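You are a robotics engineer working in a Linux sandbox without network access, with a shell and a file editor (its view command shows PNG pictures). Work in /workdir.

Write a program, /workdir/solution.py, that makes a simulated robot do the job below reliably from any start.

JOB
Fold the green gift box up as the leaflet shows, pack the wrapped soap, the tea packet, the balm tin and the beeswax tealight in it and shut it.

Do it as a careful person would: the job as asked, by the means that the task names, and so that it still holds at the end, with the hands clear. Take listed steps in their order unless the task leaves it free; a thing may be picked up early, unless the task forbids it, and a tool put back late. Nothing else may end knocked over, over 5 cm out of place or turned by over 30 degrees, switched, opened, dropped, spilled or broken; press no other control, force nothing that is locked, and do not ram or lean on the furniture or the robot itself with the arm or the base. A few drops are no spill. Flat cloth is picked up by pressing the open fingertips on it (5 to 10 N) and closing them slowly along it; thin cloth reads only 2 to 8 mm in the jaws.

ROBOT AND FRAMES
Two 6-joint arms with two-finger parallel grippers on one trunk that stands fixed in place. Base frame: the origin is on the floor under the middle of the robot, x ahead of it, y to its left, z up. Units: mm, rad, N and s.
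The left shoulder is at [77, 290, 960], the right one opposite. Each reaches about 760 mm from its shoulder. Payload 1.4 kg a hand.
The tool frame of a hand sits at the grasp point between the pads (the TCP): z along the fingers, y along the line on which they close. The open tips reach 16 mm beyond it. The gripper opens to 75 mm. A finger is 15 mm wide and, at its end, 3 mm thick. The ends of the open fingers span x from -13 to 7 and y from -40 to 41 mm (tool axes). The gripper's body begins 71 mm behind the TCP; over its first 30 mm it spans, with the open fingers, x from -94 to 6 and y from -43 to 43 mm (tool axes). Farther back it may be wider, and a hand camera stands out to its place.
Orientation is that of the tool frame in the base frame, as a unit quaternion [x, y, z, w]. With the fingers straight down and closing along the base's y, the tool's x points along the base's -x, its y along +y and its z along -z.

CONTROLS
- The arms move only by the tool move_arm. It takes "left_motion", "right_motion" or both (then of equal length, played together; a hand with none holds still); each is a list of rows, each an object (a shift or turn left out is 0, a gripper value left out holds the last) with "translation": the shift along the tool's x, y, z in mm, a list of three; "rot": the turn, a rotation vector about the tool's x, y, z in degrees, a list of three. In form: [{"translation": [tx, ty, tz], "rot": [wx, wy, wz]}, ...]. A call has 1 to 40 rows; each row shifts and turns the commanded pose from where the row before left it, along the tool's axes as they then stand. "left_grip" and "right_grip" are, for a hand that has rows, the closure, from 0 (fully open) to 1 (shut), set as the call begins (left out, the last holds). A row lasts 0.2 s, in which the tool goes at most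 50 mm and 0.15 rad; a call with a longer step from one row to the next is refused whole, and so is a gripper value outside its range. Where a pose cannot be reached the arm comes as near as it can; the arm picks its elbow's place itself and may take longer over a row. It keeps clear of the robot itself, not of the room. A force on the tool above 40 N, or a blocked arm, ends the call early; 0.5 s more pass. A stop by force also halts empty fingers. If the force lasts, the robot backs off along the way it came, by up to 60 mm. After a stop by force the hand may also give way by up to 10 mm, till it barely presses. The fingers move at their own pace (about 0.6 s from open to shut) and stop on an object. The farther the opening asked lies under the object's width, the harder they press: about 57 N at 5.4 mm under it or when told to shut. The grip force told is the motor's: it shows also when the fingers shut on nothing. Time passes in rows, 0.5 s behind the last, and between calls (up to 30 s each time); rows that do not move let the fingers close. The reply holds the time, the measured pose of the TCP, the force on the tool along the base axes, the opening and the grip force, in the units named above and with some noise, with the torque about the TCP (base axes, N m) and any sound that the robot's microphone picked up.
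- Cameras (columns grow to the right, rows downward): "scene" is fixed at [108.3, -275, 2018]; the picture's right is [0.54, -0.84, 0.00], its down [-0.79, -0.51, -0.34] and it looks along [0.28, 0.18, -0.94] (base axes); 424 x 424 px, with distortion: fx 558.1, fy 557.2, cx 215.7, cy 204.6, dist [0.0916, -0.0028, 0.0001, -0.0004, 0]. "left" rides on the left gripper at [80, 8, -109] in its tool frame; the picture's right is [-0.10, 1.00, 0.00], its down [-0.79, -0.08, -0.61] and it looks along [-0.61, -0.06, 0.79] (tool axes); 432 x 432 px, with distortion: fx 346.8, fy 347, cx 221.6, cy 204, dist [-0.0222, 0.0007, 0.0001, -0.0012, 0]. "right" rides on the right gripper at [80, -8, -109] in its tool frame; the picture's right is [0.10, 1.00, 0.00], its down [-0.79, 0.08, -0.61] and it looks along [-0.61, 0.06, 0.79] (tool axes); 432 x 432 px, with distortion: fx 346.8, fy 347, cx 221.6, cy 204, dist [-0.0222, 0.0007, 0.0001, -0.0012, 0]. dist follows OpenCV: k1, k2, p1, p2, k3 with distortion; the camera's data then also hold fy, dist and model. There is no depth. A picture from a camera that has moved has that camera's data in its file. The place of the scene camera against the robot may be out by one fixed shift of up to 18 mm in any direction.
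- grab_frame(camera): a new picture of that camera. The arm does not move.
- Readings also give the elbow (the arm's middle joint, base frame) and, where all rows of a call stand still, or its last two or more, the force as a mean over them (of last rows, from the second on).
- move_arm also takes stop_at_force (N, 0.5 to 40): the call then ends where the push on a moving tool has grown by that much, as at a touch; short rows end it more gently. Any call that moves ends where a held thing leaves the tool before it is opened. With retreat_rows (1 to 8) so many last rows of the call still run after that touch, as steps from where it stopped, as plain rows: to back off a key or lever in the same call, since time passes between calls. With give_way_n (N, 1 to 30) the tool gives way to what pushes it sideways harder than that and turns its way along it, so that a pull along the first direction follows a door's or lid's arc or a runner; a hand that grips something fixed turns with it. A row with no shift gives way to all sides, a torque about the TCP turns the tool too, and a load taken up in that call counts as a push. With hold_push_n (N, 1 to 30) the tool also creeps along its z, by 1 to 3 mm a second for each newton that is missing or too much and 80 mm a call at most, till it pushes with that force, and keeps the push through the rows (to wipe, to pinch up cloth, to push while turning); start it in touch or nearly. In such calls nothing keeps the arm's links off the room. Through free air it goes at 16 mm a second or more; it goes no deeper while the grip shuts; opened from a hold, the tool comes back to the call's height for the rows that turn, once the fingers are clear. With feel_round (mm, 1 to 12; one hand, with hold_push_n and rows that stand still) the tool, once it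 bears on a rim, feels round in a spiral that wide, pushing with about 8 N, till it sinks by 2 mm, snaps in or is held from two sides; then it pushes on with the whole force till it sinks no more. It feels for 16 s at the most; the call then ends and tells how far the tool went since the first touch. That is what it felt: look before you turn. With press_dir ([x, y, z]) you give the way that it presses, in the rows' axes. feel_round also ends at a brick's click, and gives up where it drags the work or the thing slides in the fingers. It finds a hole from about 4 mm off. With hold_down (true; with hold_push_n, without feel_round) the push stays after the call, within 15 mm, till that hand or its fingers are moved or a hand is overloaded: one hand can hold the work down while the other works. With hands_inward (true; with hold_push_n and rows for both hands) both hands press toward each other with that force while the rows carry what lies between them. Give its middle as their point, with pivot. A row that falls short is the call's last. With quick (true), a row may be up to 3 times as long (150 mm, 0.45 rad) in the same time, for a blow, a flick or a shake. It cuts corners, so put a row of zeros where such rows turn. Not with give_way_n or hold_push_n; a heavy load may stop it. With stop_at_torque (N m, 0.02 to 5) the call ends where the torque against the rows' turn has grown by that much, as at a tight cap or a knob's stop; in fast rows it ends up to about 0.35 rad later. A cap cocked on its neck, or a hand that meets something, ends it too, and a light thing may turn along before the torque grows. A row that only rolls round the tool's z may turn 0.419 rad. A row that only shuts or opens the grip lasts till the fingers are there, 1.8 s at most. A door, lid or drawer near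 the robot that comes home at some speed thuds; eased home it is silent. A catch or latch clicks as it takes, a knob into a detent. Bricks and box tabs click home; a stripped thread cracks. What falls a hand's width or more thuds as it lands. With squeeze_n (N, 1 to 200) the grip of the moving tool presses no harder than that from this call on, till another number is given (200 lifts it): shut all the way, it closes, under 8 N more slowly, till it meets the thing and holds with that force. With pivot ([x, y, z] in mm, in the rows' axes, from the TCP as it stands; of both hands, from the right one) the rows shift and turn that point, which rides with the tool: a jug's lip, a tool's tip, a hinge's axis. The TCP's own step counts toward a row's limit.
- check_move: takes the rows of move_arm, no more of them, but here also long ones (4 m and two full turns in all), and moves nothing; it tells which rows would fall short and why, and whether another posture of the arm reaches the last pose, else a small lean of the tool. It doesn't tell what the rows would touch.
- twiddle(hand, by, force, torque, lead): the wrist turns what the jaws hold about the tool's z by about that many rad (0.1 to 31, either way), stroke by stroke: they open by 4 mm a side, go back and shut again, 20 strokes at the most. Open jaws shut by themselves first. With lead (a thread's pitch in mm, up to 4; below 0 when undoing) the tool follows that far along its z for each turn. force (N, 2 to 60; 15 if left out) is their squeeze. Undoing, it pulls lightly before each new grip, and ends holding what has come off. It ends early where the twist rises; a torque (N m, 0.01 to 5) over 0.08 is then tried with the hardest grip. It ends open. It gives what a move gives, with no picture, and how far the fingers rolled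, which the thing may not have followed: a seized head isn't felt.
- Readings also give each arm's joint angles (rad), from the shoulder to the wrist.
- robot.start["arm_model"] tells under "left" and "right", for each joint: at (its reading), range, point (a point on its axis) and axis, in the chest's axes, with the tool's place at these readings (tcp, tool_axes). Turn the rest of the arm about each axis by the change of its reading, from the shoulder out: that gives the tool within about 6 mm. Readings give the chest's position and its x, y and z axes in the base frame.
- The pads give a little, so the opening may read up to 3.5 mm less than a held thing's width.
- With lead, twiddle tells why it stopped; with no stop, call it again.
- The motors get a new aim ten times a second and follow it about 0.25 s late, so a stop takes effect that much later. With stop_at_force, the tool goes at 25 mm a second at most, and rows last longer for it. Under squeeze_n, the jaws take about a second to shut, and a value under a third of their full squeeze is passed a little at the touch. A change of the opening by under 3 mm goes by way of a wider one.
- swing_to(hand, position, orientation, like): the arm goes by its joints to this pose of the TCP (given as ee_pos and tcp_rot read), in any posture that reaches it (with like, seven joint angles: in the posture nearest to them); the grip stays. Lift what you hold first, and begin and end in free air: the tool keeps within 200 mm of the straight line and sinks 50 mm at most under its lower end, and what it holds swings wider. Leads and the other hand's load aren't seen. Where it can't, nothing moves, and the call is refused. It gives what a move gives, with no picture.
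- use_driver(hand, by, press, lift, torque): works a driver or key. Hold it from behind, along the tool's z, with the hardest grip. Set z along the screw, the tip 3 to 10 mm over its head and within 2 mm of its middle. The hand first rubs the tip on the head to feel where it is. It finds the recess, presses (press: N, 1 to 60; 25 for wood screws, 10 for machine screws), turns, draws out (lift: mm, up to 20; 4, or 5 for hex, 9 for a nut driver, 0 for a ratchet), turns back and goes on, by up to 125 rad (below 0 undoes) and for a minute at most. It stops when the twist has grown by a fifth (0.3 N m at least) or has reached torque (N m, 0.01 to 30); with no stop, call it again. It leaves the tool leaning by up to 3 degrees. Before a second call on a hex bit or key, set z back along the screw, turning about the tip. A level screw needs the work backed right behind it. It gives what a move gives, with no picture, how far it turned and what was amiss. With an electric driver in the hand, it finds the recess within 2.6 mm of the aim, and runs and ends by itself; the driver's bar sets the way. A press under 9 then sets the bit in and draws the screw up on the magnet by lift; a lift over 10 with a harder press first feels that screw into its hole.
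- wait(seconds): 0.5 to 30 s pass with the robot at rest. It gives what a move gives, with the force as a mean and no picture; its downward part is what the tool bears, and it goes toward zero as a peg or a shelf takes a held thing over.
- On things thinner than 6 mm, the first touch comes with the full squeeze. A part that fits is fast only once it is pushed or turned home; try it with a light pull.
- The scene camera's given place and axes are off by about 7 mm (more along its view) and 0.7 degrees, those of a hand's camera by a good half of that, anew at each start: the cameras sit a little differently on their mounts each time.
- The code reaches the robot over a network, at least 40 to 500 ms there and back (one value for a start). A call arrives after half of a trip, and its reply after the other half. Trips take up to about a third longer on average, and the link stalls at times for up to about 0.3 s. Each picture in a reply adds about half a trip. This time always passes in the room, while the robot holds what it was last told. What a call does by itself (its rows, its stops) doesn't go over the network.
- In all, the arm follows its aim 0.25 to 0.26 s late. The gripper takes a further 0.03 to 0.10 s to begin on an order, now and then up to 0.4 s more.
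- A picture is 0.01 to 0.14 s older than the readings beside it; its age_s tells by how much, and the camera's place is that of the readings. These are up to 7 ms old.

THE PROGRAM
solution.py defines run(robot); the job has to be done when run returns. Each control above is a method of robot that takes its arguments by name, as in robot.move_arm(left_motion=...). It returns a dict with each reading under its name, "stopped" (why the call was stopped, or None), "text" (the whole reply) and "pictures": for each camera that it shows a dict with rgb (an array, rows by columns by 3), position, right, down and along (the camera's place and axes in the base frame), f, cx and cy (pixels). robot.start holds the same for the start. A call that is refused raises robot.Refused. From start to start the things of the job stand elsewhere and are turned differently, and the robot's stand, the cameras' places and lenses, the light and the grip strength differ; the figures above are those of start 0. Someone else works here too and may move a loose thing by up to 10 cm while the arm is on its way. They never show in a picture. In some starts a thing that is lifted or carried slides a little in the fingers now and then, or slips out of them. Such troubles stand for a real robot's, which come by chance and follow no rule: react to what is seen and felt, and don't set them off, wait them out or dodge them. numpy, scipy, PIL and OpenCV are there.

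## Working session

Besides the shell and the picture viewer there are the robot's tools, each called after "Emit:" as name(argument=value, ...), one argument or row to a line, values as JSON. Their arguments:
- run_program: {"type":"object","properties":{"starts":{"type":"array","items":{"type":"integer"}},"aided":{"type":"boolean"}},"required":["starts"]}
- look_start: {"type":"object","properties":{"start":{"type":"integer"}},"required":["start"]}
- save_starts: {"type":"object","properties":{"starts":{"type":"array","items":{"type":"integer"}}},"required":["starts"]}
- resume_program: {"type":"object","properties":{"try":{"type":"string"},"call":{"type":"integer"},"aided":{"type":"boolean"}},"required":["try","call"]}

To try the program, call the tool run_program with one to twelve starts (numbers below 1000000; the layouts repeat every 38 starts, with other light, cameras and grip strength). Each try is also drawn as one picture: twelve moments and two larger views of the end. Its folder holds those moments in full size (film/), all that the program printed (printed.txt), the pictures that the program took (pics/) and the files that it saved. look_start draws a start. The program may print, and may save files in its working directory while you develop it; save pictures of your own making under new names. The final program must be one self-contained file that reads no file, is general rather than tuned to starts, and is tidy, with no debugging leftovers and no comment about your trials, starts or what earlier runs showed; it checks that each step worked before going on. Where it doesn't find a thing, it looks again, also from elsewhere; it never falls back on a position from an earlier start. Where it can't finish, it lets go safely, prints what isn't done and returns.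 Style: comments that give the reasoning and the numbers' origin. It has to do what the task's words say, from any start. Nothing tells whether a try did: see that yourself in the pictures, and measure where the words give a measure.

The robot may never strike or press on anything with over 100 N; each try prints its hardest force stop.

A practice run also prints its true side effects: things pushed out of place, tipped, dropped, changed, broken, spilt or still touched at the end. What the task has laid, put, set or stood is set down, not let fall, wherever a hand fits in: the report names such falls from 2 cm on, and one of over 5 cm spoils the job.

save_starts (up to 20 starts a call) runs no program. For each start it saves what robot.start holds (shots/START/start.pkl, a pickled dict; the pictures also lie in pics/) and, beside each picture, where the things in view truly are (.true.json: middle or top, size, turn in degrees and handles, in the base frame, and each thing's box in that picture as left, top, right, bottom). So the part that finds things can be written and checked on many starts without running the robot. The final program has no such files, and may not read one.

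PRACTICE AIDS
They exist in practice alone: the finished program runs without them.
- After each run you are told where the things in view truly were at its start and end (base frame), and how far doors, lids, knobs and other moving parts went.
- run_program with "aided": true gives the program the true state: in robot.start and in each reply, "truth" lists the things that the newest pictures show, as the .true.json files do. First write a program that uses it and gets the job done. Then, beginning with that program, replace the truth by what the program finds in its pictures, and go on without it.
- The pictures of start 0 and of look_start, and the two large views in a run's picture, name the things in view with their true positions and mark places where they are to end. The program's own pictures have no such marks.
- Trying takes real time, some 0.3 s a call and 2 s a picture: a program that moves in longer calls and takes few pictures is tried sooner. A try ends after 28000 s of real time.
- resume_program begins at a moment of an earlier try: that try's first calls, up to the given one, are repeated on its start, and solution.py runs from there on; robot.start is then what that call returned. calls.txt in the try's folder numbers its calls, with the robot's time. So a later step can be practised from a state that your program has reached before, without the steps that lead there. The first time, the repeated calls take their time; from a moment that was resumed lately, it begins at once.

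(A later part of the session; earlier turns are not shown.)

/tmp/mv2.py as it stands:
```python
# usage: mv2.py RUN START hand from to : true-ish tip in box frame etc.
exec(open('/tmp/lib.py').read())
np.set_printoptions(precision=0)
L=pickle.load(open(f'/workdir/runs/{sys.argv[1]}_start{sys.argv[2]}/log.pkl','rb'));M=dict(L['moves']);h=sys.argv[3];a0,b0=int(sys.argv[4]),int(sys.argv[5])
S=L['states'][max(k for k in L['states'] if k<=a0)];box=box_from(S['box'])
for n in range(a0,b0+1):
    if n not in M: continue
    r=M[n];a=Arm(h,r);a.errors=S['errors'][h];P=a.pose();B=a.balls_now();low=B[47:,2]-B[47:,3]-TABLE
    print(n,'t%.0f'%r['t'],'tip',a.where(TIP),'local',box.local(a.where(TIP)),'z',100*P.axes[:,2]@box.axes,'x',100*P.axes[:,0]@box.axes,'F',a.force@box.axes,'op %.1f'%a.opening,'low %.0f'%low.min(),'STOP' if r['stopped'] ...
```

```bash
cd /workdir; sed -n 250,590p src/i_fold.py
```

```text
        angle = min(angle, top)
        edge = self.tip(angle, 1.5)
        away = self.pose(way, edge + [22, 3])
        hand.play([lifting(angle, share) for share in (0.6, 0.3, 0)]
                  + [self.pose(way, edge + [10, 3]), away] + away.line_to(self.pose(way, [length + 12, 3]), 10))
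        hand.settle(self.pose(way, [length + 12, 2]), 2)
        return held


class FoldEar(Step):
    """Pinch an ear of a standing side from above, and swing it in about its upright crease."""

    def __init__(self, box, name, end):
        super().__init__(box, name)
        self.side, self.start, self.end = PANELS[name][0], box.angles[name], end
        self.result = {self.side: box.angles[self.side], name: rest_angle(end - 3)}
        angles = np.linspace(self.start, end, 6)
        ways = list(product(FLIPS, (0, 12, 24, 36, -12, -24), (-45, -10, 10, 25)))
        keys = [[self.pose(way, self.start, 50), *(self.pose(way, angle) for angle in angles), self.pose(way, 85, 50)] for way in ways]
        # Jaws that come down askew of the ear are apt to land on it.
        costs = [0.1 * abs(lean) + np.interp(ahead - self.start, (0, 35, 70), (0, 3, 18)) for _, lean, ahead in ways]
        self.work = Part(ways, costs, keys, 20, self.box.cloud([name]))
        self.help = holding(hold_spots(box, name), np.vstack([self.box.bent({name: angle}).cloud() for angle in angles]))

    def pose(self, way, angle, back=0):
        """lean is within the ear's plane; to spare the wrist's range, the hand may begin turned ahead of the ear."""
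        flip, lean, ahead = way
        up, out = EX * PANELS[self.side][2][0], EY * PANELS[self.name][2][1]
        axes, origin = self.box.bent({self.side: 88, self.name: angle}).frame(self.name)
        fingers, across = -(up * cos(lean) + out * sin(lean)), flip * (out * cos(lean) - up * sin(lean))
        tool = spin(up[0] * out[1] * max(ahead - angle, 0)) @ axes @ np.column_stack([across, cross(fingers, across), fingers])
        pinch = up * 116 + out * (111 if flip > 0 else 102) + EZ * CARD / 2
        return Pose(origin + axes @ pinch - tool[:, 2] * back, tool)

    def perform(self, rig, plan):
        way, angle = plan.way, self.start
        hand, hold = self.take_up(rig, plan, self.pose(way, angle, 50), 45 + 0.4 * max(way[2] - angle, 0))
        hand.settle(self.pose(way, angle, 35), 3)
        hand.glide(self.pose(way, angle), 10)
        hand.settle(self.pose(way, angle), 2)
        if not 1 < hand.pinch(self.pose(way, angle), 40) < 6:
            raise Trouble('the %s is not in the fingers' % self.name)
        for goal in (45, 90, self.end):
            if goal > angle + 10:
                hand.play([self.pose(way, a) for a in blend(angle, goal, int((goal - angle) / 6) + 1)])
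                angle = goal
                hand.settle(self.pose(way, angle), 3, 2 if angle == self.end else 1)
        dbg_at(rig, 'swung', self.name, self.side)  #DBG
        hand.untrim()
        hand.play([self.pose(way, a) for a in np.arange(angle - 6, 87, -6)])
        hand.play([self.pose(way, 88, back) for back in (0, 0, 0, 10, 25, 45, 60)], 22, squeeze_n=200)
        hold.release()


class RollIn(PanelStep):
    """Stand the front wall up, roll the inner wall down over the ears, and squeeze its tabs into the slots.

    One open hand does it all: its outer finger backs the front wall, its inner one works the inner wall.
    """

    TILT = 40  # brings the inner finger over the inner wall's edge, which stands out level

    def __init__(self, box):
        super().__init__(box, 'front')
        self.result = LOCKED
        self.before = self.tip(self.start) + [24, 0]
        ways = list(product(FLIPS, (0, 15, -15, 25, -25)))
        places = [self.before + [0, 70], self.before, self.tip(self.start), self.tip(60), self.tip(90)]
        keys = [[self.pose(way, place) for place in places] + [self.pose(way, [2, 12], 0)] for way in ways]
        self.work = Part(ways, [0.1 * abs(lean) for _, lean in ways], keys, 50, self.box.cloud(family('front')))
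        self.help = holding(hold_spots(box, 'inner'), self.box.cloud())

    def tip(self, angle):
        """The outer fingertip against the front wall, a little under its top."""
        height = np.interp(angle, [min(self.start, 80), 90], [self.length * sin(min(self.start, 60)) - 8, 38])
        return np.array([(height * cos(angle) + 1.5) / sin(angle), height])

    def pose(self, way, place, tilt=TILT, opening=JAWS, force=ZERO):
        axes, corner = self.axes_and_corner(*way, -tilt)
        return Pose(self.crease + self.out * place[0] + EZ * place[1], axes, [corner, way[0] * opening / 2, 16], force)

    def perform(self, rig, plan):
        way = plan.way

        def push(angle):
            share = (angle - self.start) / max(90 - self.start, 1)
            return self.pose(way, self.tip(angle), force=(-self.out - EZ * (angle - self.start) / 100) * 6.5 * share)

        rig.expected = {'front': 52, 'top': 90}  # until the tabs are home
        hand, hold = self.take_up(rig, plan, self.pose(way, self.before + [0, 70]), JAWS)
        hand.glide(self.pose(way, self.before))
        hand.settle(self.pose(way, self.before), 2.5)
        hand.glide(self.pose(way, self.tip(self.start)), 5)
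        hand.play([push(angle) for angle in blend(self.start, 90, 8)])
        hand.settle(push(90), 2)
        dbg_at(rig, 'upright', 'front', 'top', 'inner', 'front ear+', 'front ear-', 'side+', 'side-')  #DBG
        try:
            self.press_down(hand, way)
            clicked = any(self.squeeze(hand, way) for _ in range(4))
        except Trouble:
            # Half open, the jaws would wedge the two walls between them, and lift the box as they leave.
            hand.untrim()
            hand.play([self.pose(way, [5, 30], 10, opening) for opening in blend(hand.arm.opening, JAWS, 4)], JAWS, squeeze_n=200)
            raise
        # Walls that have been squeezed a dozen times and stay together were home already.
        if clicked or rig.tried[self.label] > 2:
            rig.box, rig.expected = rig.box.bent(LOCKED), {}
        else:
            rig.expected = {'front': 89, 'top': 90}
        hand.play([self.pose(way, [9.5, z], 0, 25) for z in (25, 45, 70, 90)])
        hold.release()

    def press_down(self, hand, way):
        """Turn the inner wall down with the inner fingertip, till it is steep enough for the jaws to shut on it."""
        def inner_tip():
            return hand.where([0, -way[0] * hand.arm.opening / 2, 16])[2] - self.crease[2]

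        # With the jaws at 36 mm the inner finger lies on the inner wall, with leverage to spare.
        width, height = 36, self.tip(90)[1]
        hand.play([self.pose(way, [1, height], self.TILT, JAWS + (width - JAWS) * f, -self.out * 6.5 - EZ * 2)
                   for f in (0.2, 0.55, 0.9, 1, 1)], width)
        if hand.arm.opening > width + 4:
            raise Trouble('the inner wall has caught between the fingers')
        if hand.where([0, way[0] * width / 2, 16])[1] < self.crease[1] - 10:
            raise Trouble('the front wall has fallen back')
        hand.untrim()
        force, tilt, last = 3, self.TILT, inner_tip()
        for _ in range(12):
            force, tilt = min(force + 2.5, 18), max(0, tilt - 8)
            aim = np.clip(last - 12 - width * sin(tilt), 12, height)
            # When the wall gives, the hand drops to its command; that must not lie under the table.
            aim = max(aim, hand.sag(self.pose(way, [1, aim], tilt, width, -EZ * force)) - 2)
            hand.play([self.pose(way, [1, aim], tilt, width, -self.out * 3 - EZ * force)] * 3)
            gave, last = inner_tip() < last - 4, inner_tip()
            force -= 2.5 * gave  # no harder while it gives
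            dbg_at(hand.rig, 'down %.0f N aim %.0f tip %.0f' % (force, aim, last), 'front', 'top', 'inner', 'front ear+', 'front ear-')  #DBG
            # With the fingertip 31 mm up the wall slopes by 35 degrees, which just does.
            if last < 19 or last < 31 and not gave and force > 7:
                return
        raise Trouble('the inner wall does not go down')

    def squeeze(self, hand, way):
        """Press the two walls together, 9 mm thick, and draw the inner one down. True if the tabs click home."""
        clicks, width = hand.rig.clicks, hand.arm.opening
        hand.play([self.pose(way, [1.5, 13], 0, width + (9 - width) * f) for f in (0.15, 0.4, 0.65, 0.9, 1, 1)], 0, squeeze_n=25)
        # The tabs scrape over the floor, which takes the full squeeze; that needs two seconds to build up.
        hand.play([self.pose(way, [1.5, 13], 0, 9)] * 12, 0, squeeze_n=200)
        dbg_at(hand.rig, 'squeezed %.1f %.0f N' % (hand.arm.opening, hand.rig.reply[hand.name + '_grip_force']), 'front', 'top', 'inner')  #DBG
        for squeeze, pushes in ((20, (4, 8, 12, 12)), (8, (12, 12, 12, 12, 8, 4, 0))):
            hand.play([self.pose(way, [1.5, 13], 0, 9, -EZ * push) for push in pushes], 0, squeeze_n=squeeze)
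            dbg_at(hand.rig, 'drawn %.1f %.0f N z %.0f' % (hand.arm.opening, hand.rig.reply[hand.name + '_grip_force'], hand.where(TIP)[2]), 'front', 'top', 'inner')  #DBG
        hand.play([self.pose(way, [1.5 + 8 * f, 13], 0, 9 + 16 * f) for f in (0.5, 1, 1)], 25, squeeze_n=200)
        dbg_at(hand.rig, 'opened', 'front', 'top', 'inner')  #DBG
        return hand.rig.clicks > clicks


LEANS = list(product(FLIPS, (0, 15, -15, 30, -30)))


def outside(box, name, y, **angles):
    """The middle of a panel's outer face at y of the blank, with these creases bent."""
    return box.bent(angles).on(name, [0, y, -1])


class StandBack(Step):
    """Lift the lid by its flap, go under it with the shut fingers, and push the back wall upright."""

    def __init__(self, box):
        super().__init__(box, 'back')
        self.back, self.lid = box.angles['back'], box.angles['lid']
        self.flat = self.back + self.lid < 14
        self.result = {'back': 42, 'lid': 5}
        keys = [[self.under(way, 0, 90), self.under(way, 0), self.under(way, 0.5), self.under(way, 1)]
                + [self.at_flap(way, 0, 40), self.at_flap(way, 1)] * self.flat for way in LEANS]
        self.work = Part(LEANS, [0.1 * abs(lean) for _, lean in LEANS], keys, 0, self.box.cloud(family('back')))
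        self.help = holding(hold_spots(box, 'back'), np.vstack([self.box.bent(self.raised(f)).cloud() for f in (0, 0.5, 1)]))

    def raised(self, f):
        back, lid = (10, 8) if self.flat else (self.back, self.lid)
        return {'back': back + (93 - back) * f, 'lid': lid + (20 - lid) * min(1, 2 * f)}

    def under(self, way, f, away=0, force=ZERO):
        place = outside(self.box, 'lid', 165 - 25 * min(1, 2 * f), **self.raised(f)) + (EY + 0.1 * EZ) * away
        return Pose(place, straddle(EY, *way, 10 * f - 62), force=force)

    def at_flap(self, way, f, away=0, force=ZERO):
        place = outside(self.box, 'flap', 256, back=self.back + (32 - self.back) * f, lid=self.lid + (20 - self.lid) * f)
        return Pose(place + EY * away, straddle(EY, *way, -55), force=force)

    def perform(self, rig, plan):
        way = plan.way
        first = self.at_flap(way, 0, 45) if self.flat else self.under(way, 0, 160)
        hand, hold = self.take_up(rig, plan, first.moved(EZ * 50), 0)
        hand.glide(first)
        if self.flat:
            def lifting(f):
                along, up = EY * cos(52 * f) + EZ * sin(52 * f), EZ * cos(52 * f) - EY * sin(52 * f)
                return self.at_flap(way, f, 0, up * 1.5 * min(1, 4 * f) - along * 3.5)

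            # Once lifted, the lid stays some 25 mm off the table at its end.
            hand.settle(self.at_flap(way, 0, 40), 2.5)
            hand.glide(self.at_flap(way, 0), 8)
            hand.play([lifting(f) for f in [*np.linspace(0, 1, 14), 1, 1]])
            dbg_at(rig, 'lifted', 'back', 'lid', 'flap')  #DBG
            hand.play([lifting(f) for f in (0.85, 0.7, 0.55, 0.45)] + [self.at_flap(way, 0.4, away) for away in (10, 25, 45)])
            hand.glide(self.under(way, 0, 125))
            dbg_at(rig, 'behind', 'back', 'lid', 'flap')  #DBG

        def push(f):
            return self.under(way, f, 0, (EZ * (1 - f) - EY * (0.3 + f)) * 3)

        hand.glide(self.under(way, 0, 70))
        hand.play([self.under(way, 0.25 * f, (70 + 30 * f) * (1 - f)) for f in np.linspace(0, 1, 9)]
                  + [push(f) for f in blend(0.25, 1, 14)])
        hand.settle(push(1), 3, 2)
        dbg_at(rig, 'up', 'back', 'lid', 'flap')  #DBG
        hand.untrim()
        hand.play([self.under(way, f) for f in (0.85, 0.7, 0.55, 0.45)] + [self.under(way, 0.4, away) for away in (20, 45, 70, 100)])
        hold.release()


class Shut(Step):
    """One open hand brings the lid over from behind; the other braces the box and tucks the flap in."""

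    AJAR = 61  # with the lid at this angle, the flap's edge clears the front wall as it is folded under
    meetings = ((0, 3, 0), (1, 4, 0))

    def __init__(self, box):
        super().__init__(box, 'lid')
        self.back, self.lid, self.flap = (box.angles[name] for name in ('back', 'lid', 'flap'))
        self.result = {'back': 90, 'lid': 92, 'flap': 86}
        costs, cloud = [0.2 * abs(lean) for _, lean in LEANS], ZERO[None]
        self.work = Part(LEANS, costs, [[self.behind(way, self.back, self.lid, 85, 48, away=away) for away in (50, 0)]
                                        + [self.behind(way, 90, 15, 85, 48)] + [self.astride(way, lid) for lid in (63, 76, 90)]
                                        for way in LEANS], JAWS, cloud)
        self.help = Part(LEANS, costs, [[self.tuck(way, *key) for key in ((-55, 58, 4), (-53, 40, 12), (-71, 45, 35), (-105, 80, 0))]
                                        for way in LEANS], 0, cloud)

    def behind(self, way, back, lid, reach, tilt, forward=0, down=0, brace=0, away=0):
        """The upper fingertip on the lid, reach mm from its crease; the lower one may push the back wall with brace."""
        place = outside(self.box, 'lid', 118 + reach, back=back, lid=lid) + (EY + 0.3 * EZ) * away
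        return Pose(place, straddle(EY, *way, -tilt), [0, -way[0] * 38.5, 16], -EY * forward - EZ * down,
                    (np.array([0, way[0] * 37.5, 16]), -EY * brace))

    def astride(self, way, lid, down=3.5, brace=0):
        """The upper fingertip on the lid, and the lower one behind the upright back wall, 39 mm up."""
        def span(reach):
            return outside(self.box, 'lid', 118 + reach, back=90, lid=lid) - [0, 71, 39]

        reach = brentq(lambda r: np.linalg.norm(span(r)) - 76, 40, 90)
        return self.behind(way, 90, lid, reach, np.arctan2(span(reach)[2], -span(reach)[1]) / DEG, 0, down, brace)

    def tuck(self, way, y, z, tilt, push=0, down=0):
        return Pose([0, y, z], straddle(EY, *way, tilt), [0, way[0] * 3, 16], EY * push - EZ * down)

    def flap_edge(self, flap):
        """y and z for fingertips that reach well below the flap's edge, but pass over the front wall (53 mm high)."""
        y, z = outside(self.box, 'flap', 287.5, back=90, lid=self.AJAR, flap=flap)[1:]
        return y, max(z - 24, np.interp(y, (-68, -56), (60, 56)))

    def perform(self, rig, plan):
        way, front = plan.way, plan.other_way
        start = self.behind(way, self.back, self.lid, 85, 48, away=50)
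        goals = {plan.hand: start.moved(EZ * 20), OTHER[plan.hand]: self.tuck(front, -100, 80, 35)}
        rig.travel({name: goal.within(rig.box) for name, goal in goals.items()}, {plan.hand: JAWS, OTHER[plan.hand]: 0})
        confirm_box(rig, OTHER[plan.hand])
        closer, tucker = (Hand(rig, name, rig.box) for name in goals)

        def both(steps):
            play_together(dict(zip((closer, tucker), zip(*steps))))
            dbg_at(rig, 'upper %s tuck %s' % (closer.where([0, -way[0] * 38.5, 16])[1:], tucker.where([0, front[0] * 3, 16])[1:]), 'back', 'lid', 'flap')  #DBG

        def tuck_flap(first):
            """Fold the flap under from an angle, and guide it down behind the front wall. True if it has got there."""
            def folding(flap):
                force, f = min(6, 2 + (flap - first) / 7), (flap - first) / (108 - first)
                return self.astride(way, self.AJAR, 2.5, force), self.tuck(front, *self.flap_edge(flap), 4 * f, force)

            y, z = self.flap_edge(first)
            settle_together({closer: self.astride(way, self.AJAR, 2.5), tucker: self.tuck(front, y - 16, z, 0)}, 2, 3)
            both([(self.astride(way, self.AJAR, 2.5, force), self.tuck(front, y - gap, z, 0, force))
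                  for gap, force in ((12, 0), (8, 0), (4, 1), (1, 2))])
            both([folding(flap) for flap in blend(first, (first + 108) / 2, 5)])
            both([folding(flap) for flap in blend((first + 108) / 2, 108, 5)])
            settle_together(dict(zip((closer, tucker), folding(108))), 2, 3)
            both([(self.astride(way, lid, down, 5), self.tuck(front, y, z, tilt, 5, 1))
                  for lid, down, y, z, tilt in blend((self.AJAR, 3, *self.flap_edge(108), 4), (75, 7, -52, 36, 12), 7)])
            # From behind the back wall it is 124 mm to fingers just inside the front wall, and 134 or more to fingers outside it.
            _, y, z = tucker.where([0, front[0] * 3, 16])
            dbg('  span %.0f' % (closer.where([0, way[0] * 37.5, 16])[1] - y))  #DBG
            return closer.where([0, way[0] * 37.5, 16])[1] - y < 129.5 and z < 49

        tucker.glide(self.tuck(front, -76, 45, 35))
        tucker.settle(self.tuck(front, -72, 45, 35), 2)
        closer.glide(self.behind(way, self.back, self.lid, 85, 48))
        # The back wall comes up against the ears, and then the lid folds over; the front is braced meanwhile.
        both([(self.behind(way, back, lid, 85, 48, 1.5 * f, 1.5 * f), self.tuck(front, -71, 45, 35, f))
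              for back, lid, f in blend((self.back, self.lid, 0), (90, 15, 1), 10)])
        both([(self.behind(way, 90, lid, reach, tilt, 2, down), self.tuck(front, -71, 45, 35, 2))
              for lid, reach, tilt, down in blend((15, 85, 48, 2), (42, 72, 42, 3.5), 7)])
        tucker.untrim()
        both([(self.behind(way, 90, 42, 72, 42, forward, 3.5), self.tuck(front, y, z, tilt))
              for forward, y, z, tilt in blend((1, -71, 45, 35), (0, -115, 70, 25), 4)])
        both([(self.astride(way, lid, 2.5), self.tuck(front, -115, 68, tilt)) for lid, tilt in blend((45, 25), (self.AJAR, 0), 6)])
        # A lid that has been creased and let go catches its wings on the back ears, so the hand stays on it between tries.
        for first in (self.flap, 50, 45):
            if tuck_flap(first):
                break
            closer.untrim()
            tucker.untrim()
            y = tucker.where([0, front[0] * 3, 16])[1]
            both([(self.astride(way, lid, 2), self.tuck(front, y, z, 12)) for lid, z in blend((73, 40), (56, 66), 6)])
            both([(self.astride(way, 56, 2), self.tuck(front, y, 68, tilt)) for y, tilt in blend((y, 12), (-115, 0), 6)])
        else:
            raise Trouble('the flap does not go in behind the front wall')
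        # The fingers slip out as the lid comes home.
        both([(self.astride(way, lid, down, force), self.tuck(front, y, z, 12, force))
              for lid, down, force, y, z in blend((75, 9, 5, -52, 36), (82, 13, 2, -57, 50), 5)])
        both([(self.astride(way, lid, 13, force), self.tuck(front, y, z, 12))
              for lid, force, y, z in blend((82, 2, -57, 50), (86, 0, -100, 90), 5)])
        closer.untrim()
        closer.play([self.astride(way, 90, down) for down in (12, 12, 12, 8, 4, 0)]
                    + [self.astride(way, 90).moved((EZ + EY / 3) * z) for z in (5, 12, 25, 45, 70, 100)])


class PressLid(Step):
    """The flap rubs on the front wall, and may leave the lid a little ajar; a press near its edge takes it home."""

    def __init__(self, box):
        super().__init__(box, 'lid')
        self.result = {'back': 88, 'lid': 93}
        self.work = holding([(14, x, y, 48) for x in (-30, 0, 30) for y in (-35, -20)], self.box.cloud())

    def perform(self, rig, plan):
        self.take_up(rig, plan, Hold(rig, plan.hand, plan.way).pose(50), 0)
        hand = Hold(rig, plan.hand, plan.way, 15)
        hand.press()
        dbg_at(rig, 'pressed %s' % hand.where(hand.corner), 'back', 'lid', 'flap')  #DBG
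        hand.release()
```

```bash
cd /workdir; sed -n 95,286p src/b_arm.py; grep -h "blocked" runs/06[4-7]*/lines.txt | grep -v say | wc -l; grep -B2 "blocked" runs/06[4-7]*/lines.txt | grep -v say | cut -c1-150
```

```text
def strongest_press(place, points, axes, way):
    """The hardest that the arm can press one way at a place of its tool (N); takes arrays too."""
    levers = np.cross(axes, place[..., None, :] - points)
    return 1 / strain(levers, axes, levers @ way / 1000 / STIFFNESS)


@cache
def hand_balls(hand, opening):
    """The hand as balls (x, y, z, radius) in the tool frame."""
    parts = [((-12, 0, -72, 20), (-80, 0, -72, 20), 4), ((-44, 0, -100, 32), (-44, 0, -166, 32), 4),
             ((88, 8 * SIDE[hand], -120, 22),) * 2 + (1,), ((62, 6 * SIDE[hand], -122, 10), (0, 0, -122, 10), 4)]
    for k in (1, -1):
        parts += [((0, k * (opening / 2 + 2), 11, 5), (-3, k * (opening / 2 + 7), -45, 12), 6),
                  ((-12, k * (opening / 2 + 3), 2, 5), (-88, k * (opening / 2 + 10), -58, 14), 7),
                  ((-12, k * 44, -72, 18), (-84, k * 44, -72, 18), 4)]
    return np.vstack([np.linspace(*part) for part in parts])


# The fingers' ends are there to touch the card and the table; all else keeps off.
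ENDS = hand_balls('left', 0)[:, 2] >= -15
# The balls that follow the hand's: wrist motor, wrist, forearm, upper arm.
ARM_RADII = [34] * 2 + [34] * 3 + [36, 34, 36, 42, 48, 57, 57] + [42, 44, 54, 59, 62]
MOTOR, UPPER = len(ENDS) + 1, len(ENDS) + 12
OUTERMOST = [4, 6, 8, 10, 13, 18, 22, 25, 26, 29, 30, 35, 39, 42, 43, 46, 47, 48, *range(49, 64, 2)]


def ball_gap(a, b):
    return (cdist(a[:, :3], b[:, :3]) - a[:, 3:] - b[:, 3]).min()


class Pose:
    """Where a point of the tool is to be, with what axes, and how it is to push."""

    def __init__(self, place, axes, point=TIP, force=ZERO, second=None):
        self.axes, self.point = axes, np.asarray(point, float)
        self.p = np.asarray(place, float) - axes @ self.point
        self.pushes = [(self.point, force)] + ([second] if second else [])

    @property
    def place(self):
        return self.p + self.axes @ self.point

    def moved(self, shift):
        return Pose(self.place + shift, self.axes, self.point)

    def within(self, frame):
        """This pose in the room, when it is given in the frame of a box or a gift."""
        (_, force), *more = [(point, frame.axes @ force) for point, force in self.pushes]
        return Pose(frame.p + frame.axes @ self.place, frame.axes @ self.axes, self.point, force, *more)

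    def line_to(self, goal, step):
        """Poses from here to the goal, no more than step mm and 0.1 rad apart."""
        rotation = turn_between(self.axes, goal.axes)
        count = int(max(np.linalg.norm(goal.p - self.p) / step, np.linalg.norm(rotation) / 0.1) + 1)
        return [Pose(self.p + (goal.p - self.p) * f, self.axes @ turn(rotation * f), ZERO) for f in blend(0, 1, count)]


class Arm:
    """One arm: its readings, its calibration and the command it was last given."""

    def __init__(self, hand, start):
        self.hand, self.origin = hand, shoulder(hand)
        # Found by the calibration: the joints' zeros, then shift and turn of
        # the shoulder, then shift and turn of the camera on its mount.
        self.errors = np.zeros(18)
        self.load = np.zeros((0, 3))  # corners of what the hand carries, tool frame
        self.pinching = False  # whether the jaws are meant to be holding something
        self.read(start)
        self.forget_command()

    def read(self, reply):
        self.read_p = np.array(reply[self.hand + '_ee_pos'])
        self.read_axes = Rotation.from_quat(reply[self.hand + '_tcp_rot']).as_matrix()
        self.q = inverse(self.hand, self.read_p, self.read_axes)[0]
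        self.opening = reply[self.hand + '_opening']
        self.force = np.array(reply[self.hand + '_force'])
        self.torque = np.array(reply[self.hand + '_torque'])

    def forget_command(self, trim=0):
        """After a stop the robot's command is where the arm stands."""
        self.command, self.aim = self.q.copy(), self.q.copy()
        self.way, self.lead, self.trim = np.zeros(6), np.zeros(6), np.zeros(6) + trim

    def lean_on_play(self):
        """Which side of its play each joint lies on: its motor has last pulled toward the command."""
        return np.clip((self.q - self.command) / (0.6 * LAG), -1, 1)

    def true(self, q, play=0):
        """As forward(), for where the arm truly is at the readings q."""
        p, tool, points, axes = forward(self.hand, q + self.errors[:6] + SAG * weight_torques(self.hand, q) + PLAY * play)
        tilt = turn(self.errors[9:12])
        return self.to_room(p), tilt @ tool, self.to_room(points), axes @ tilt.T

    def to_room(self, points):
        return self.origin + (points - self.origin) @ turn(self.errors[9:12]).T + self.errors[6:9]

    def pose(self):
        p, tool = self.true(self.q, self.lean_on_play())[:2]
        return Pose(p, tool, ZERO)

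    def aimed_pose(self):
        p, tool = self.true(self.aim)[:2]
        return Pose(p, tool, ZERO)

    def where(self, point):
        """Where a point of the tool truly is."""
        pose = self.pose()
        return pose.p + pose.axes @ point

    def solve(self, p, tool):
        """Readings at which the tool is at these true poses (sag aside), and the room to the joints' stops."""
        tilt = turn(self.errors[9:12])
        links, reach, points, axes = inverse(self.hand, self.origin + (p - self.origin - self.errors[6:9]) @ tilt,
                                             tilt.T @ tool)
        q = links - self.errors[:6]
        room = np.minimum(np.minimum(q, links) - Q_MIN, Q_MAX - np.maximum(q, links)).min(-1)
        return q, np.minimum(room, reach), self.to_room(points), axes

    def balls(self, p, tool, points, opening):
        """The hand, the wrist with its motor, the forearm and the upper arm as balls; takes arrays of poses too."""
        hand = hand_balls(self.hand, round(opening))
        t = np.linspace(0, 1, 7)[:, None]
        post, root, elbow, cuff, wrist = (points[..., None, k, :] for k in range(5))
        motor = unit(np.cross(wrist - cuff, np.cross(EZ, root - post)))
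        centres = np.concatenate([hand[:, :3] @ np.swapaxes(tool, -1, -2) + p[..., None, :],
                                  wrist + motor * [[42], [80]], wrist + (cuff - wrist) * t[::3],
                                  cuff + (elbow - cuff) * t, root + (elbow - root) * t[2:]], -2)
        radii = np.broadcast_to(np.r_[hand[:, 3], ARM_RADII], centres.shape[:-1])
        return np.concatenate([centres, radii[..., None]], -1)

    def balls_at(self, q, opening):
        return self.balls(*self.true(q)[:3], opening)

    def balls_now(self):
        return self.balls_at(self.q, self.opening)

    def target(self, pose):
        """Joint readings for a pose, and the lead beyond them that makes its push."""
        axes = pose.axes
        for _ in range(20):
            q, room, points, joint_axes = self.solve(pose.place - axes @ pose.point, axes)
            if room >= 0.04:
                break
            # At the edge of the range, keep the point and lean the hand outward.
            axes = turn(unit(cross(pose.place - self.origin, EZ)) * DEG) @ axes
        else:
            raise Trouble('the %s arm cannot reach %s' % (self.hand, pose.place.round()))
        p = pose.place - axes @ pose.point
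        lead = sum(np.cross(joint_axes, p + axes @ point - points) @ force for point, force in pose.pushes)
        lead = lead / 1000 / STIFFNESS
        lead /= max(1, strain(np.cross(joint_axes, p - points), joint_axes, lead))
        return np.r_[q - SAG * weight_torques(self.hand, q), lead]

    def correct(self, target):
        """Trim the command so that joints which have stuck short of the target get there."""
        error = target[:6] - self.q - PLAY * self.lean_on_play()
        stuck = np.abs(error) > 0.003
        lead = self.command - self.q - target[6:]
        self.aim, self.way = target[:6], np.where(stuck, np.sign(error), self.way)
        wanted = self.q + target[6:] + lead - np.clip(lead, -LAG, LAG) + 0.8 * error + LAG * self.way
        self.trim = np.where(stuck, wanted, self.command) - self.aim - target[6:] - (LAG + PLAY) * self.way

    def joint_line(self, start, goal):
        """Targets along a straight line of the joints, as fast as rows may go, easing in at the end."""
        poses = [forward(self.hand, q)[:2] for q in np.linspace(start, goal, 9)]
        pace = max(max(np.linalg.norm(a[0] - b[0]) / 40, np.linalg.norm(turn_between(a[1], b[1])) / 0.125)
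                   for a, b in zip(poses, poses[1:]))
        count = int(8 * pace) + 1
        return [np.r_[start + (goal - start) * k / (count + 0.4), np.zeros(6)]
                for k in [*range(1, count + 1), count + 0.3, count + 0.4]]

    def rows(self, targets):
        """Rows for move_arm. Each joint is led by its friction's lag, the way it is going."""
        rows = []
        p0, tool0 = forward(self.hand, self.command)[:2]
        for target in targets:
            self.way = np.clip(self.way + (target[:6] - self.aim) / 0.002, -1, 1)
            self.aim, self.lead = target[:6], target[6:]
            command = np.clip(self.aim + (LAG + PLAY) * self.way + self.trim + target[6:], Q_MIN + 0.03, Q_MAX - 0.03)
            while True:
                p, tool = forward(self.hand, command)[:2]
                rotation = turn_between(tool0, tool)
                excess = max(np.linalg.norm(p - p0) / 49, np.linalg.norm(rotation) / 0.147)
                if excess <= 1:
                    break
                command = self.command + (command - self.command) * 0.98 / excess
            rows.append({'translation': (tool0.T @ (p - p0)).tolist(), 'rot': (rotation / DEG).tolist()})
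            self.command, p0, tool0 = command, p, tool
        return rows

10
runs/064_start55/lines.txt-406   push 100 [-6.7 -1.2 -4.6] | wing- 82
runs/064_start55/lines.txt-408   push 130 [-18.3  -0.7 -11.5] | wing- 87
runs/064_start55/lines.txt:413 stopped stopped in row 2 (left hand): the arm was blocked (hand on something outside); the commanded pose is now the me
--
runs/064_start63/lines.txt-174   push 100 [-1.2  0.5 -5.2] | side+ 102
runs/064_start63/lines.txt-176   push 130 [ 0.1  0.7 -4.1] | side+ 134
runs/064_start63/lines.txt:179 stopped stopped in row 2 (left hand): the arm was blocked; the commanded pose is now the measured one
--
runs/065_start101/lines.txt-187   push 100 [ 0.6 -0.3 -3. ] | side+ 98
runs/065_start101/lines.txt-189   push 130 [-1.4 -2.5 -1.5] | side+ 134
runs/065_start101/lines.txt:194 stopped stopped in row 2 (left hand): the arm was blocked (hand on something outside); the commanded pose is now the m
--
runs/065_start66/lines.txt-55   rock -2 op 65.8 pin [ 2.4  1.2 -2.1] | side+ 11
runs/065_start66/lines.txt-56   rock -2 op 65.7 pin [ 3.   0.3 -2.1] | side+ 12
runs/065_start66/lines.txt:57 stopped stopped in row 10 (right hand): the arm was blocked (hand on something outside); the commanded pose is now the m
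--
runs/066_start107/lines.txt-418   rock -3 op 60.7 pin [14.9 -6.5  1.4] | wing+ 14
runs/066_start107/lines.txt-419   rock -3 op 60.7 pin [13.5 -6.9  1.6] | wing+ 14
runs/066_start107/lines.txt:420 stopped stopped in row 10 (left hand): the arm was blocked (hand on something outside); the commanded pose is now the 
--
runs/066_start89/lines.txt-89   push 100 [-0.4  0.2 -3.5] | side+ 100
runs/066_start89/lines.txt-91   push 130 [4.9 0.1 0. ] | side+ 123
runs/066_start89/lines.txt:95 stopped stopped in row 2 (right hand): the arm was blocked; the commanded pose is now the measured one
--
runs/067_start154/lines.txt-143   rock -3 op 65.9 pin [-6.8 -0.6 -2.2] | side- 1
runs/067_start154/lines.txt-144   rock -3 op 65.9 pin [-6.7 -0.5 -2.3] | side- 1
runs/067_start154/lines.txt:145 stopped stopped in row 8 (left hand): the arm was blocked (hand on something outside); the commanded pose is now the m
--
runs/067_start167/lines.txt-732 carry balm tin 3 right 0 [379. 288.] -> [ 422.7 -138. ] 346
runs/067_start167/lines.txt-734   traced balm tin 0.87 [379. 288. 730.] 0 None None | ([379.0, 286.0, 739.0], 129.0)
runs/067_start167/lines.txt:740 stopped stopped in row 2 (right hand): the arm was blocked; the commanded pose is now the measured one
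--
runs/067_start177/lines.txt-190   push 100 [ 0.   0.4 -0.2] | side+ 94
runs/067_start177/lines.txt-192   push 130 [ 3.5 -0.8 -1.1] | side+ 123
runs/067_start177/lines.txt:196 stopped stopped in row 2 (left hand): the arm was blocked; the commanded pose is now the measured one
runs/067_start177/lines.txt:197 stopped stopped in row 5 (left hand): the arm was blocked; the commanded pose is now the measured one
```

```bash
cd /workdir; sed -n 1,95p src/b_arm.py | grep -n -A16 -B6 "def strain"; grep -n "^LAG\|^PLAY\|^STIFF\|^SAG" -B1 src/b_arm.py; python3 /tmp/mv2.py 066 89 right 88 97;python3 /tmp/mv2.py 064 63 left 173 181; python3 /tmp/mv2.py 065 101 left 186 196
```

```text
80-    centres = np.vstack([(points[1:4] + points[2:5]) / 2, points[4] + tool[:, 2] * 20, points[4] + tool @ [5, 0, 80]])
81-    levers = centres[None] - points[:, None]
82-    carried = np.arange(1, 6)[None] >= np.arange(6)[:, None]
83-    return ((levers[..., 0] * axes[:, 1:2] - levers[..., 1] * axes[:, :1]) * carried) @ masses
84-
85-
86:def strain(levers, axes, lead):
87-    """Share of the allowed lead of the command over the joints that a push uses.
88-
89-    The robot calls the arm blocked when the wrist's pitch trails by about 0.13
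90-    rad, another joint by 0.18 rad or the tool by 140 mm; friction takes its part.
91-    """
92-    shift = np.linalg.norm((levers * lead[..., None]).sum(-2), axis=-1)
93-    twist = np.linalg.norm((axes * lead[..., None]).sum(-2), axis=-1)
94-    return np.max([np.abs(lead[..., 3]) / 0.108, np.abs(lead).max(-1) / 0.15, shift / 102, twist / 0.29], 0)
95-
18-# the play between motor and link, and the links' sag (rad per N m of weight).
19:STIFFNESS = np.array([80, 80, 80, 10, 10, 10.0])
20:LAG = np.array([8, 22, 18, 15, 16, 16]) * 1e-3
21:PLAY = np.array([0.2, 0.1, 0.02, 0.05, 0.13, 0.11]) * DEG
22:SAG = np.array([0, 0.05, 0, 0.4, 0.3, 0]) * DEG
88 t203 tip [ 421. -123.  767.] local [82. 43. 37.] z [ -5.  51. -86.] x [ -3. -86. -51.] F [ 9. -0. -1.] op 0.1 low 183 
89 t204 tip [ 421. -124.  769.] local [81. 43. 39.] z [ -5.  50. -86.] x [ -2. -87. -50.] F [ 9.  1. -4.] op 0.1 low 185 
90 t206 tip [ 408. -125.  765.] local [69. 43. 35.] z [ -3.  50. -87.] x [ -1. -87. -50.] F [ 7. -1.  1.] op 0.1 low 181 
91 t207 tip [ 407. -125.  765.] local [68. 43. 35.] z [ -3.  50. -87.] x [ -1. -87. -50.] F [ 7. -1. -1.] op 0.1 low 181 
92 t209 tip [ 402. -125.  753.] local [63. 44. 23.] z [ -1.  51. -86.] x [ -0. -86. -51.] F [ 5. -1. 10.] op 0.1 low 168 
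93 t210 tip [ 403. -124.  752.] local [64. 44. 22.] z [ -1.  51. -86.] x [ -1. -86. -51.] F [ 2. -2. 10.] op 0.1 low 168 
94 t211 tip [ 400. -125.  751.] local [60. 44. 21.] z [ -2.  50. -86.] x [  1. -86. -50.] F [ 6. -0.  9.] op 0.1 low 166 
95 t212 tip [ 410. -123.  754.] local [71. 44. 24.] z [  1.  51. -86.] x [  3. -86. -51.] F [ 1. -0.  2.] op 0.1 low 169 STOP
96 t214 tip [ 412. -123.  754.] local [73. 44. 24.] z [  2.  51. -86.] x [  3. -86. -51.] F [1. 0. 2.] op 0.1 low 170 
97 t215 tip [ 409. -144.  817.] local [67. 24. 87.] z [ -1.  51. -86.] x [  2. -86. -51.] F [ 0.  1. -3.] op 0.1 low 233 
173 t342 tip [526.   7. 766.] local [194. 188.  36.] z [  1. -50. -86.] x [-12.  86. -50.] F [ 8. -5. -0.] op 0.0 low 182 
174 t343 tip [525.   8. 768.] local [194. 188.  38.] z [  1. -50. -87.] x [-12.  86. -50.] F [ 2.  1. -3.] op 0.0 low 184 
175 t345 tip [512.  -2. 759.] local [177. 186.  29.] z [  2. -50. -87.] x [-12.  86. -50.] F [ 8. -4.  2.] op 0.0 low 175 
176 t346 tip [511.  -2. 761.] local [177. 187.  31.] z [  2. -50. -87.] x [-12.  86. -50.] F [ 2.  1. -0.] op 0.0 low 177 
177 t348 tip [509.  -4. 750.] local [174. 185.  20.] z [  5. -50. -86.] x [-11.  85. -51.] F [ 6.  1. 11.] op 0.0 low 165 
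178 t349 tip [509.  -5. 750.] local [174. 185.  20.] z [  5. -50. -86.] x [-11.  86. -50.] F [4. 7. 9.] op 0.0 low 165 
179 t350 tip [518.  -3. 754.] local [182. 183.  24.] z [  7. -51. -86.] x [-11.  85. -51.] F [0. 2. 1.] op 0.0 low 170 STOP
180 t352 tip [518.  -2. 755.] local [183. 183.  25.] z [  7. -51. -86.] x [-11.  85. -51.] F [1. 2. 1.] op 0.0 low 170 
181 t353 tip [503.  14. 812.] local [177. 204.  82.] z [  5. -49. -87.] x [-12.  86. -50.] F [ 3. -6. -1.] op 0.0 low 229 
186 t422 tip [538.  98. 764.] local [246. 263.  34.] z [ -3. -50. -86.] x [ -4.  86. -50.] F [ 9. -3. -2.] op 0.1 low 180 
187 t424 tip [512.  84. 770.] local [216. 262.  40.] z [ -3. -50. -86.] x [ -6.  86. -50.] F [ 8. -2. -0.] op 0.1 low 185 
188 t425 tip [497.  74. 761.] local [198. 261.  31.] z [ -3. -50. -86.] x [ -5.  86. -50.] F [ 8. -3. -0.] op 0.1 low 176 
189 t426 tip [495.  72. 764.] local [195. 260.  34.] z [ -3. -51. -86.] x [ -5.  86. -50.] F [ 7. -4. -0.] op 0.1 low 179 
190 t428 tip [494.  70. 753.] local [193. 258.  23.] z [ -1. -52. -85.] x [ -4.  85. -52.] F [ 6.  1. 10.] op 0.1 low 167 
191 t430 tip [495.  69. 752.] local [193. 257.  22.] z [ -1. -52. -85.] x [ -4.  85. -52.] F [4. 5. 8.] op 0.1 low 167 
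192 t431 tip [494.  68. 753.] local [193. 257.  23.] z [ -1. -52. -86.] x [ -4.  86. -52.] F [10. -3.  7.] op 0.1 low 168 
193 t432 tip [492.  69. 753.] local [191. 259.  23.] z [ -2. -52. -86.] x [ -4.  86. -51.] F [10. -2.  7.] op 0.1 low 168 
194 t433 tip [501.  70. 757.] local [200. 255.  27.] z [  1. -53. -85.] x [ -4.  85. -53.] F [1. 1. 2.] op 0.1 low 171 STOP
195 t435 tip [501.  70. 757.] local [200. 255.  27.] z [  1. -53. -85.] x [ -4.  85. -53.] F [2. 0. 2.] op 0.1 low 171 
196 t437 tip [486.  88. 819.] local [194. 278.  89.] z [ -1. -52. -86.] x [ -5.  86. -51.] F [-1. -1. -2.] op 0.1 low 234 
```

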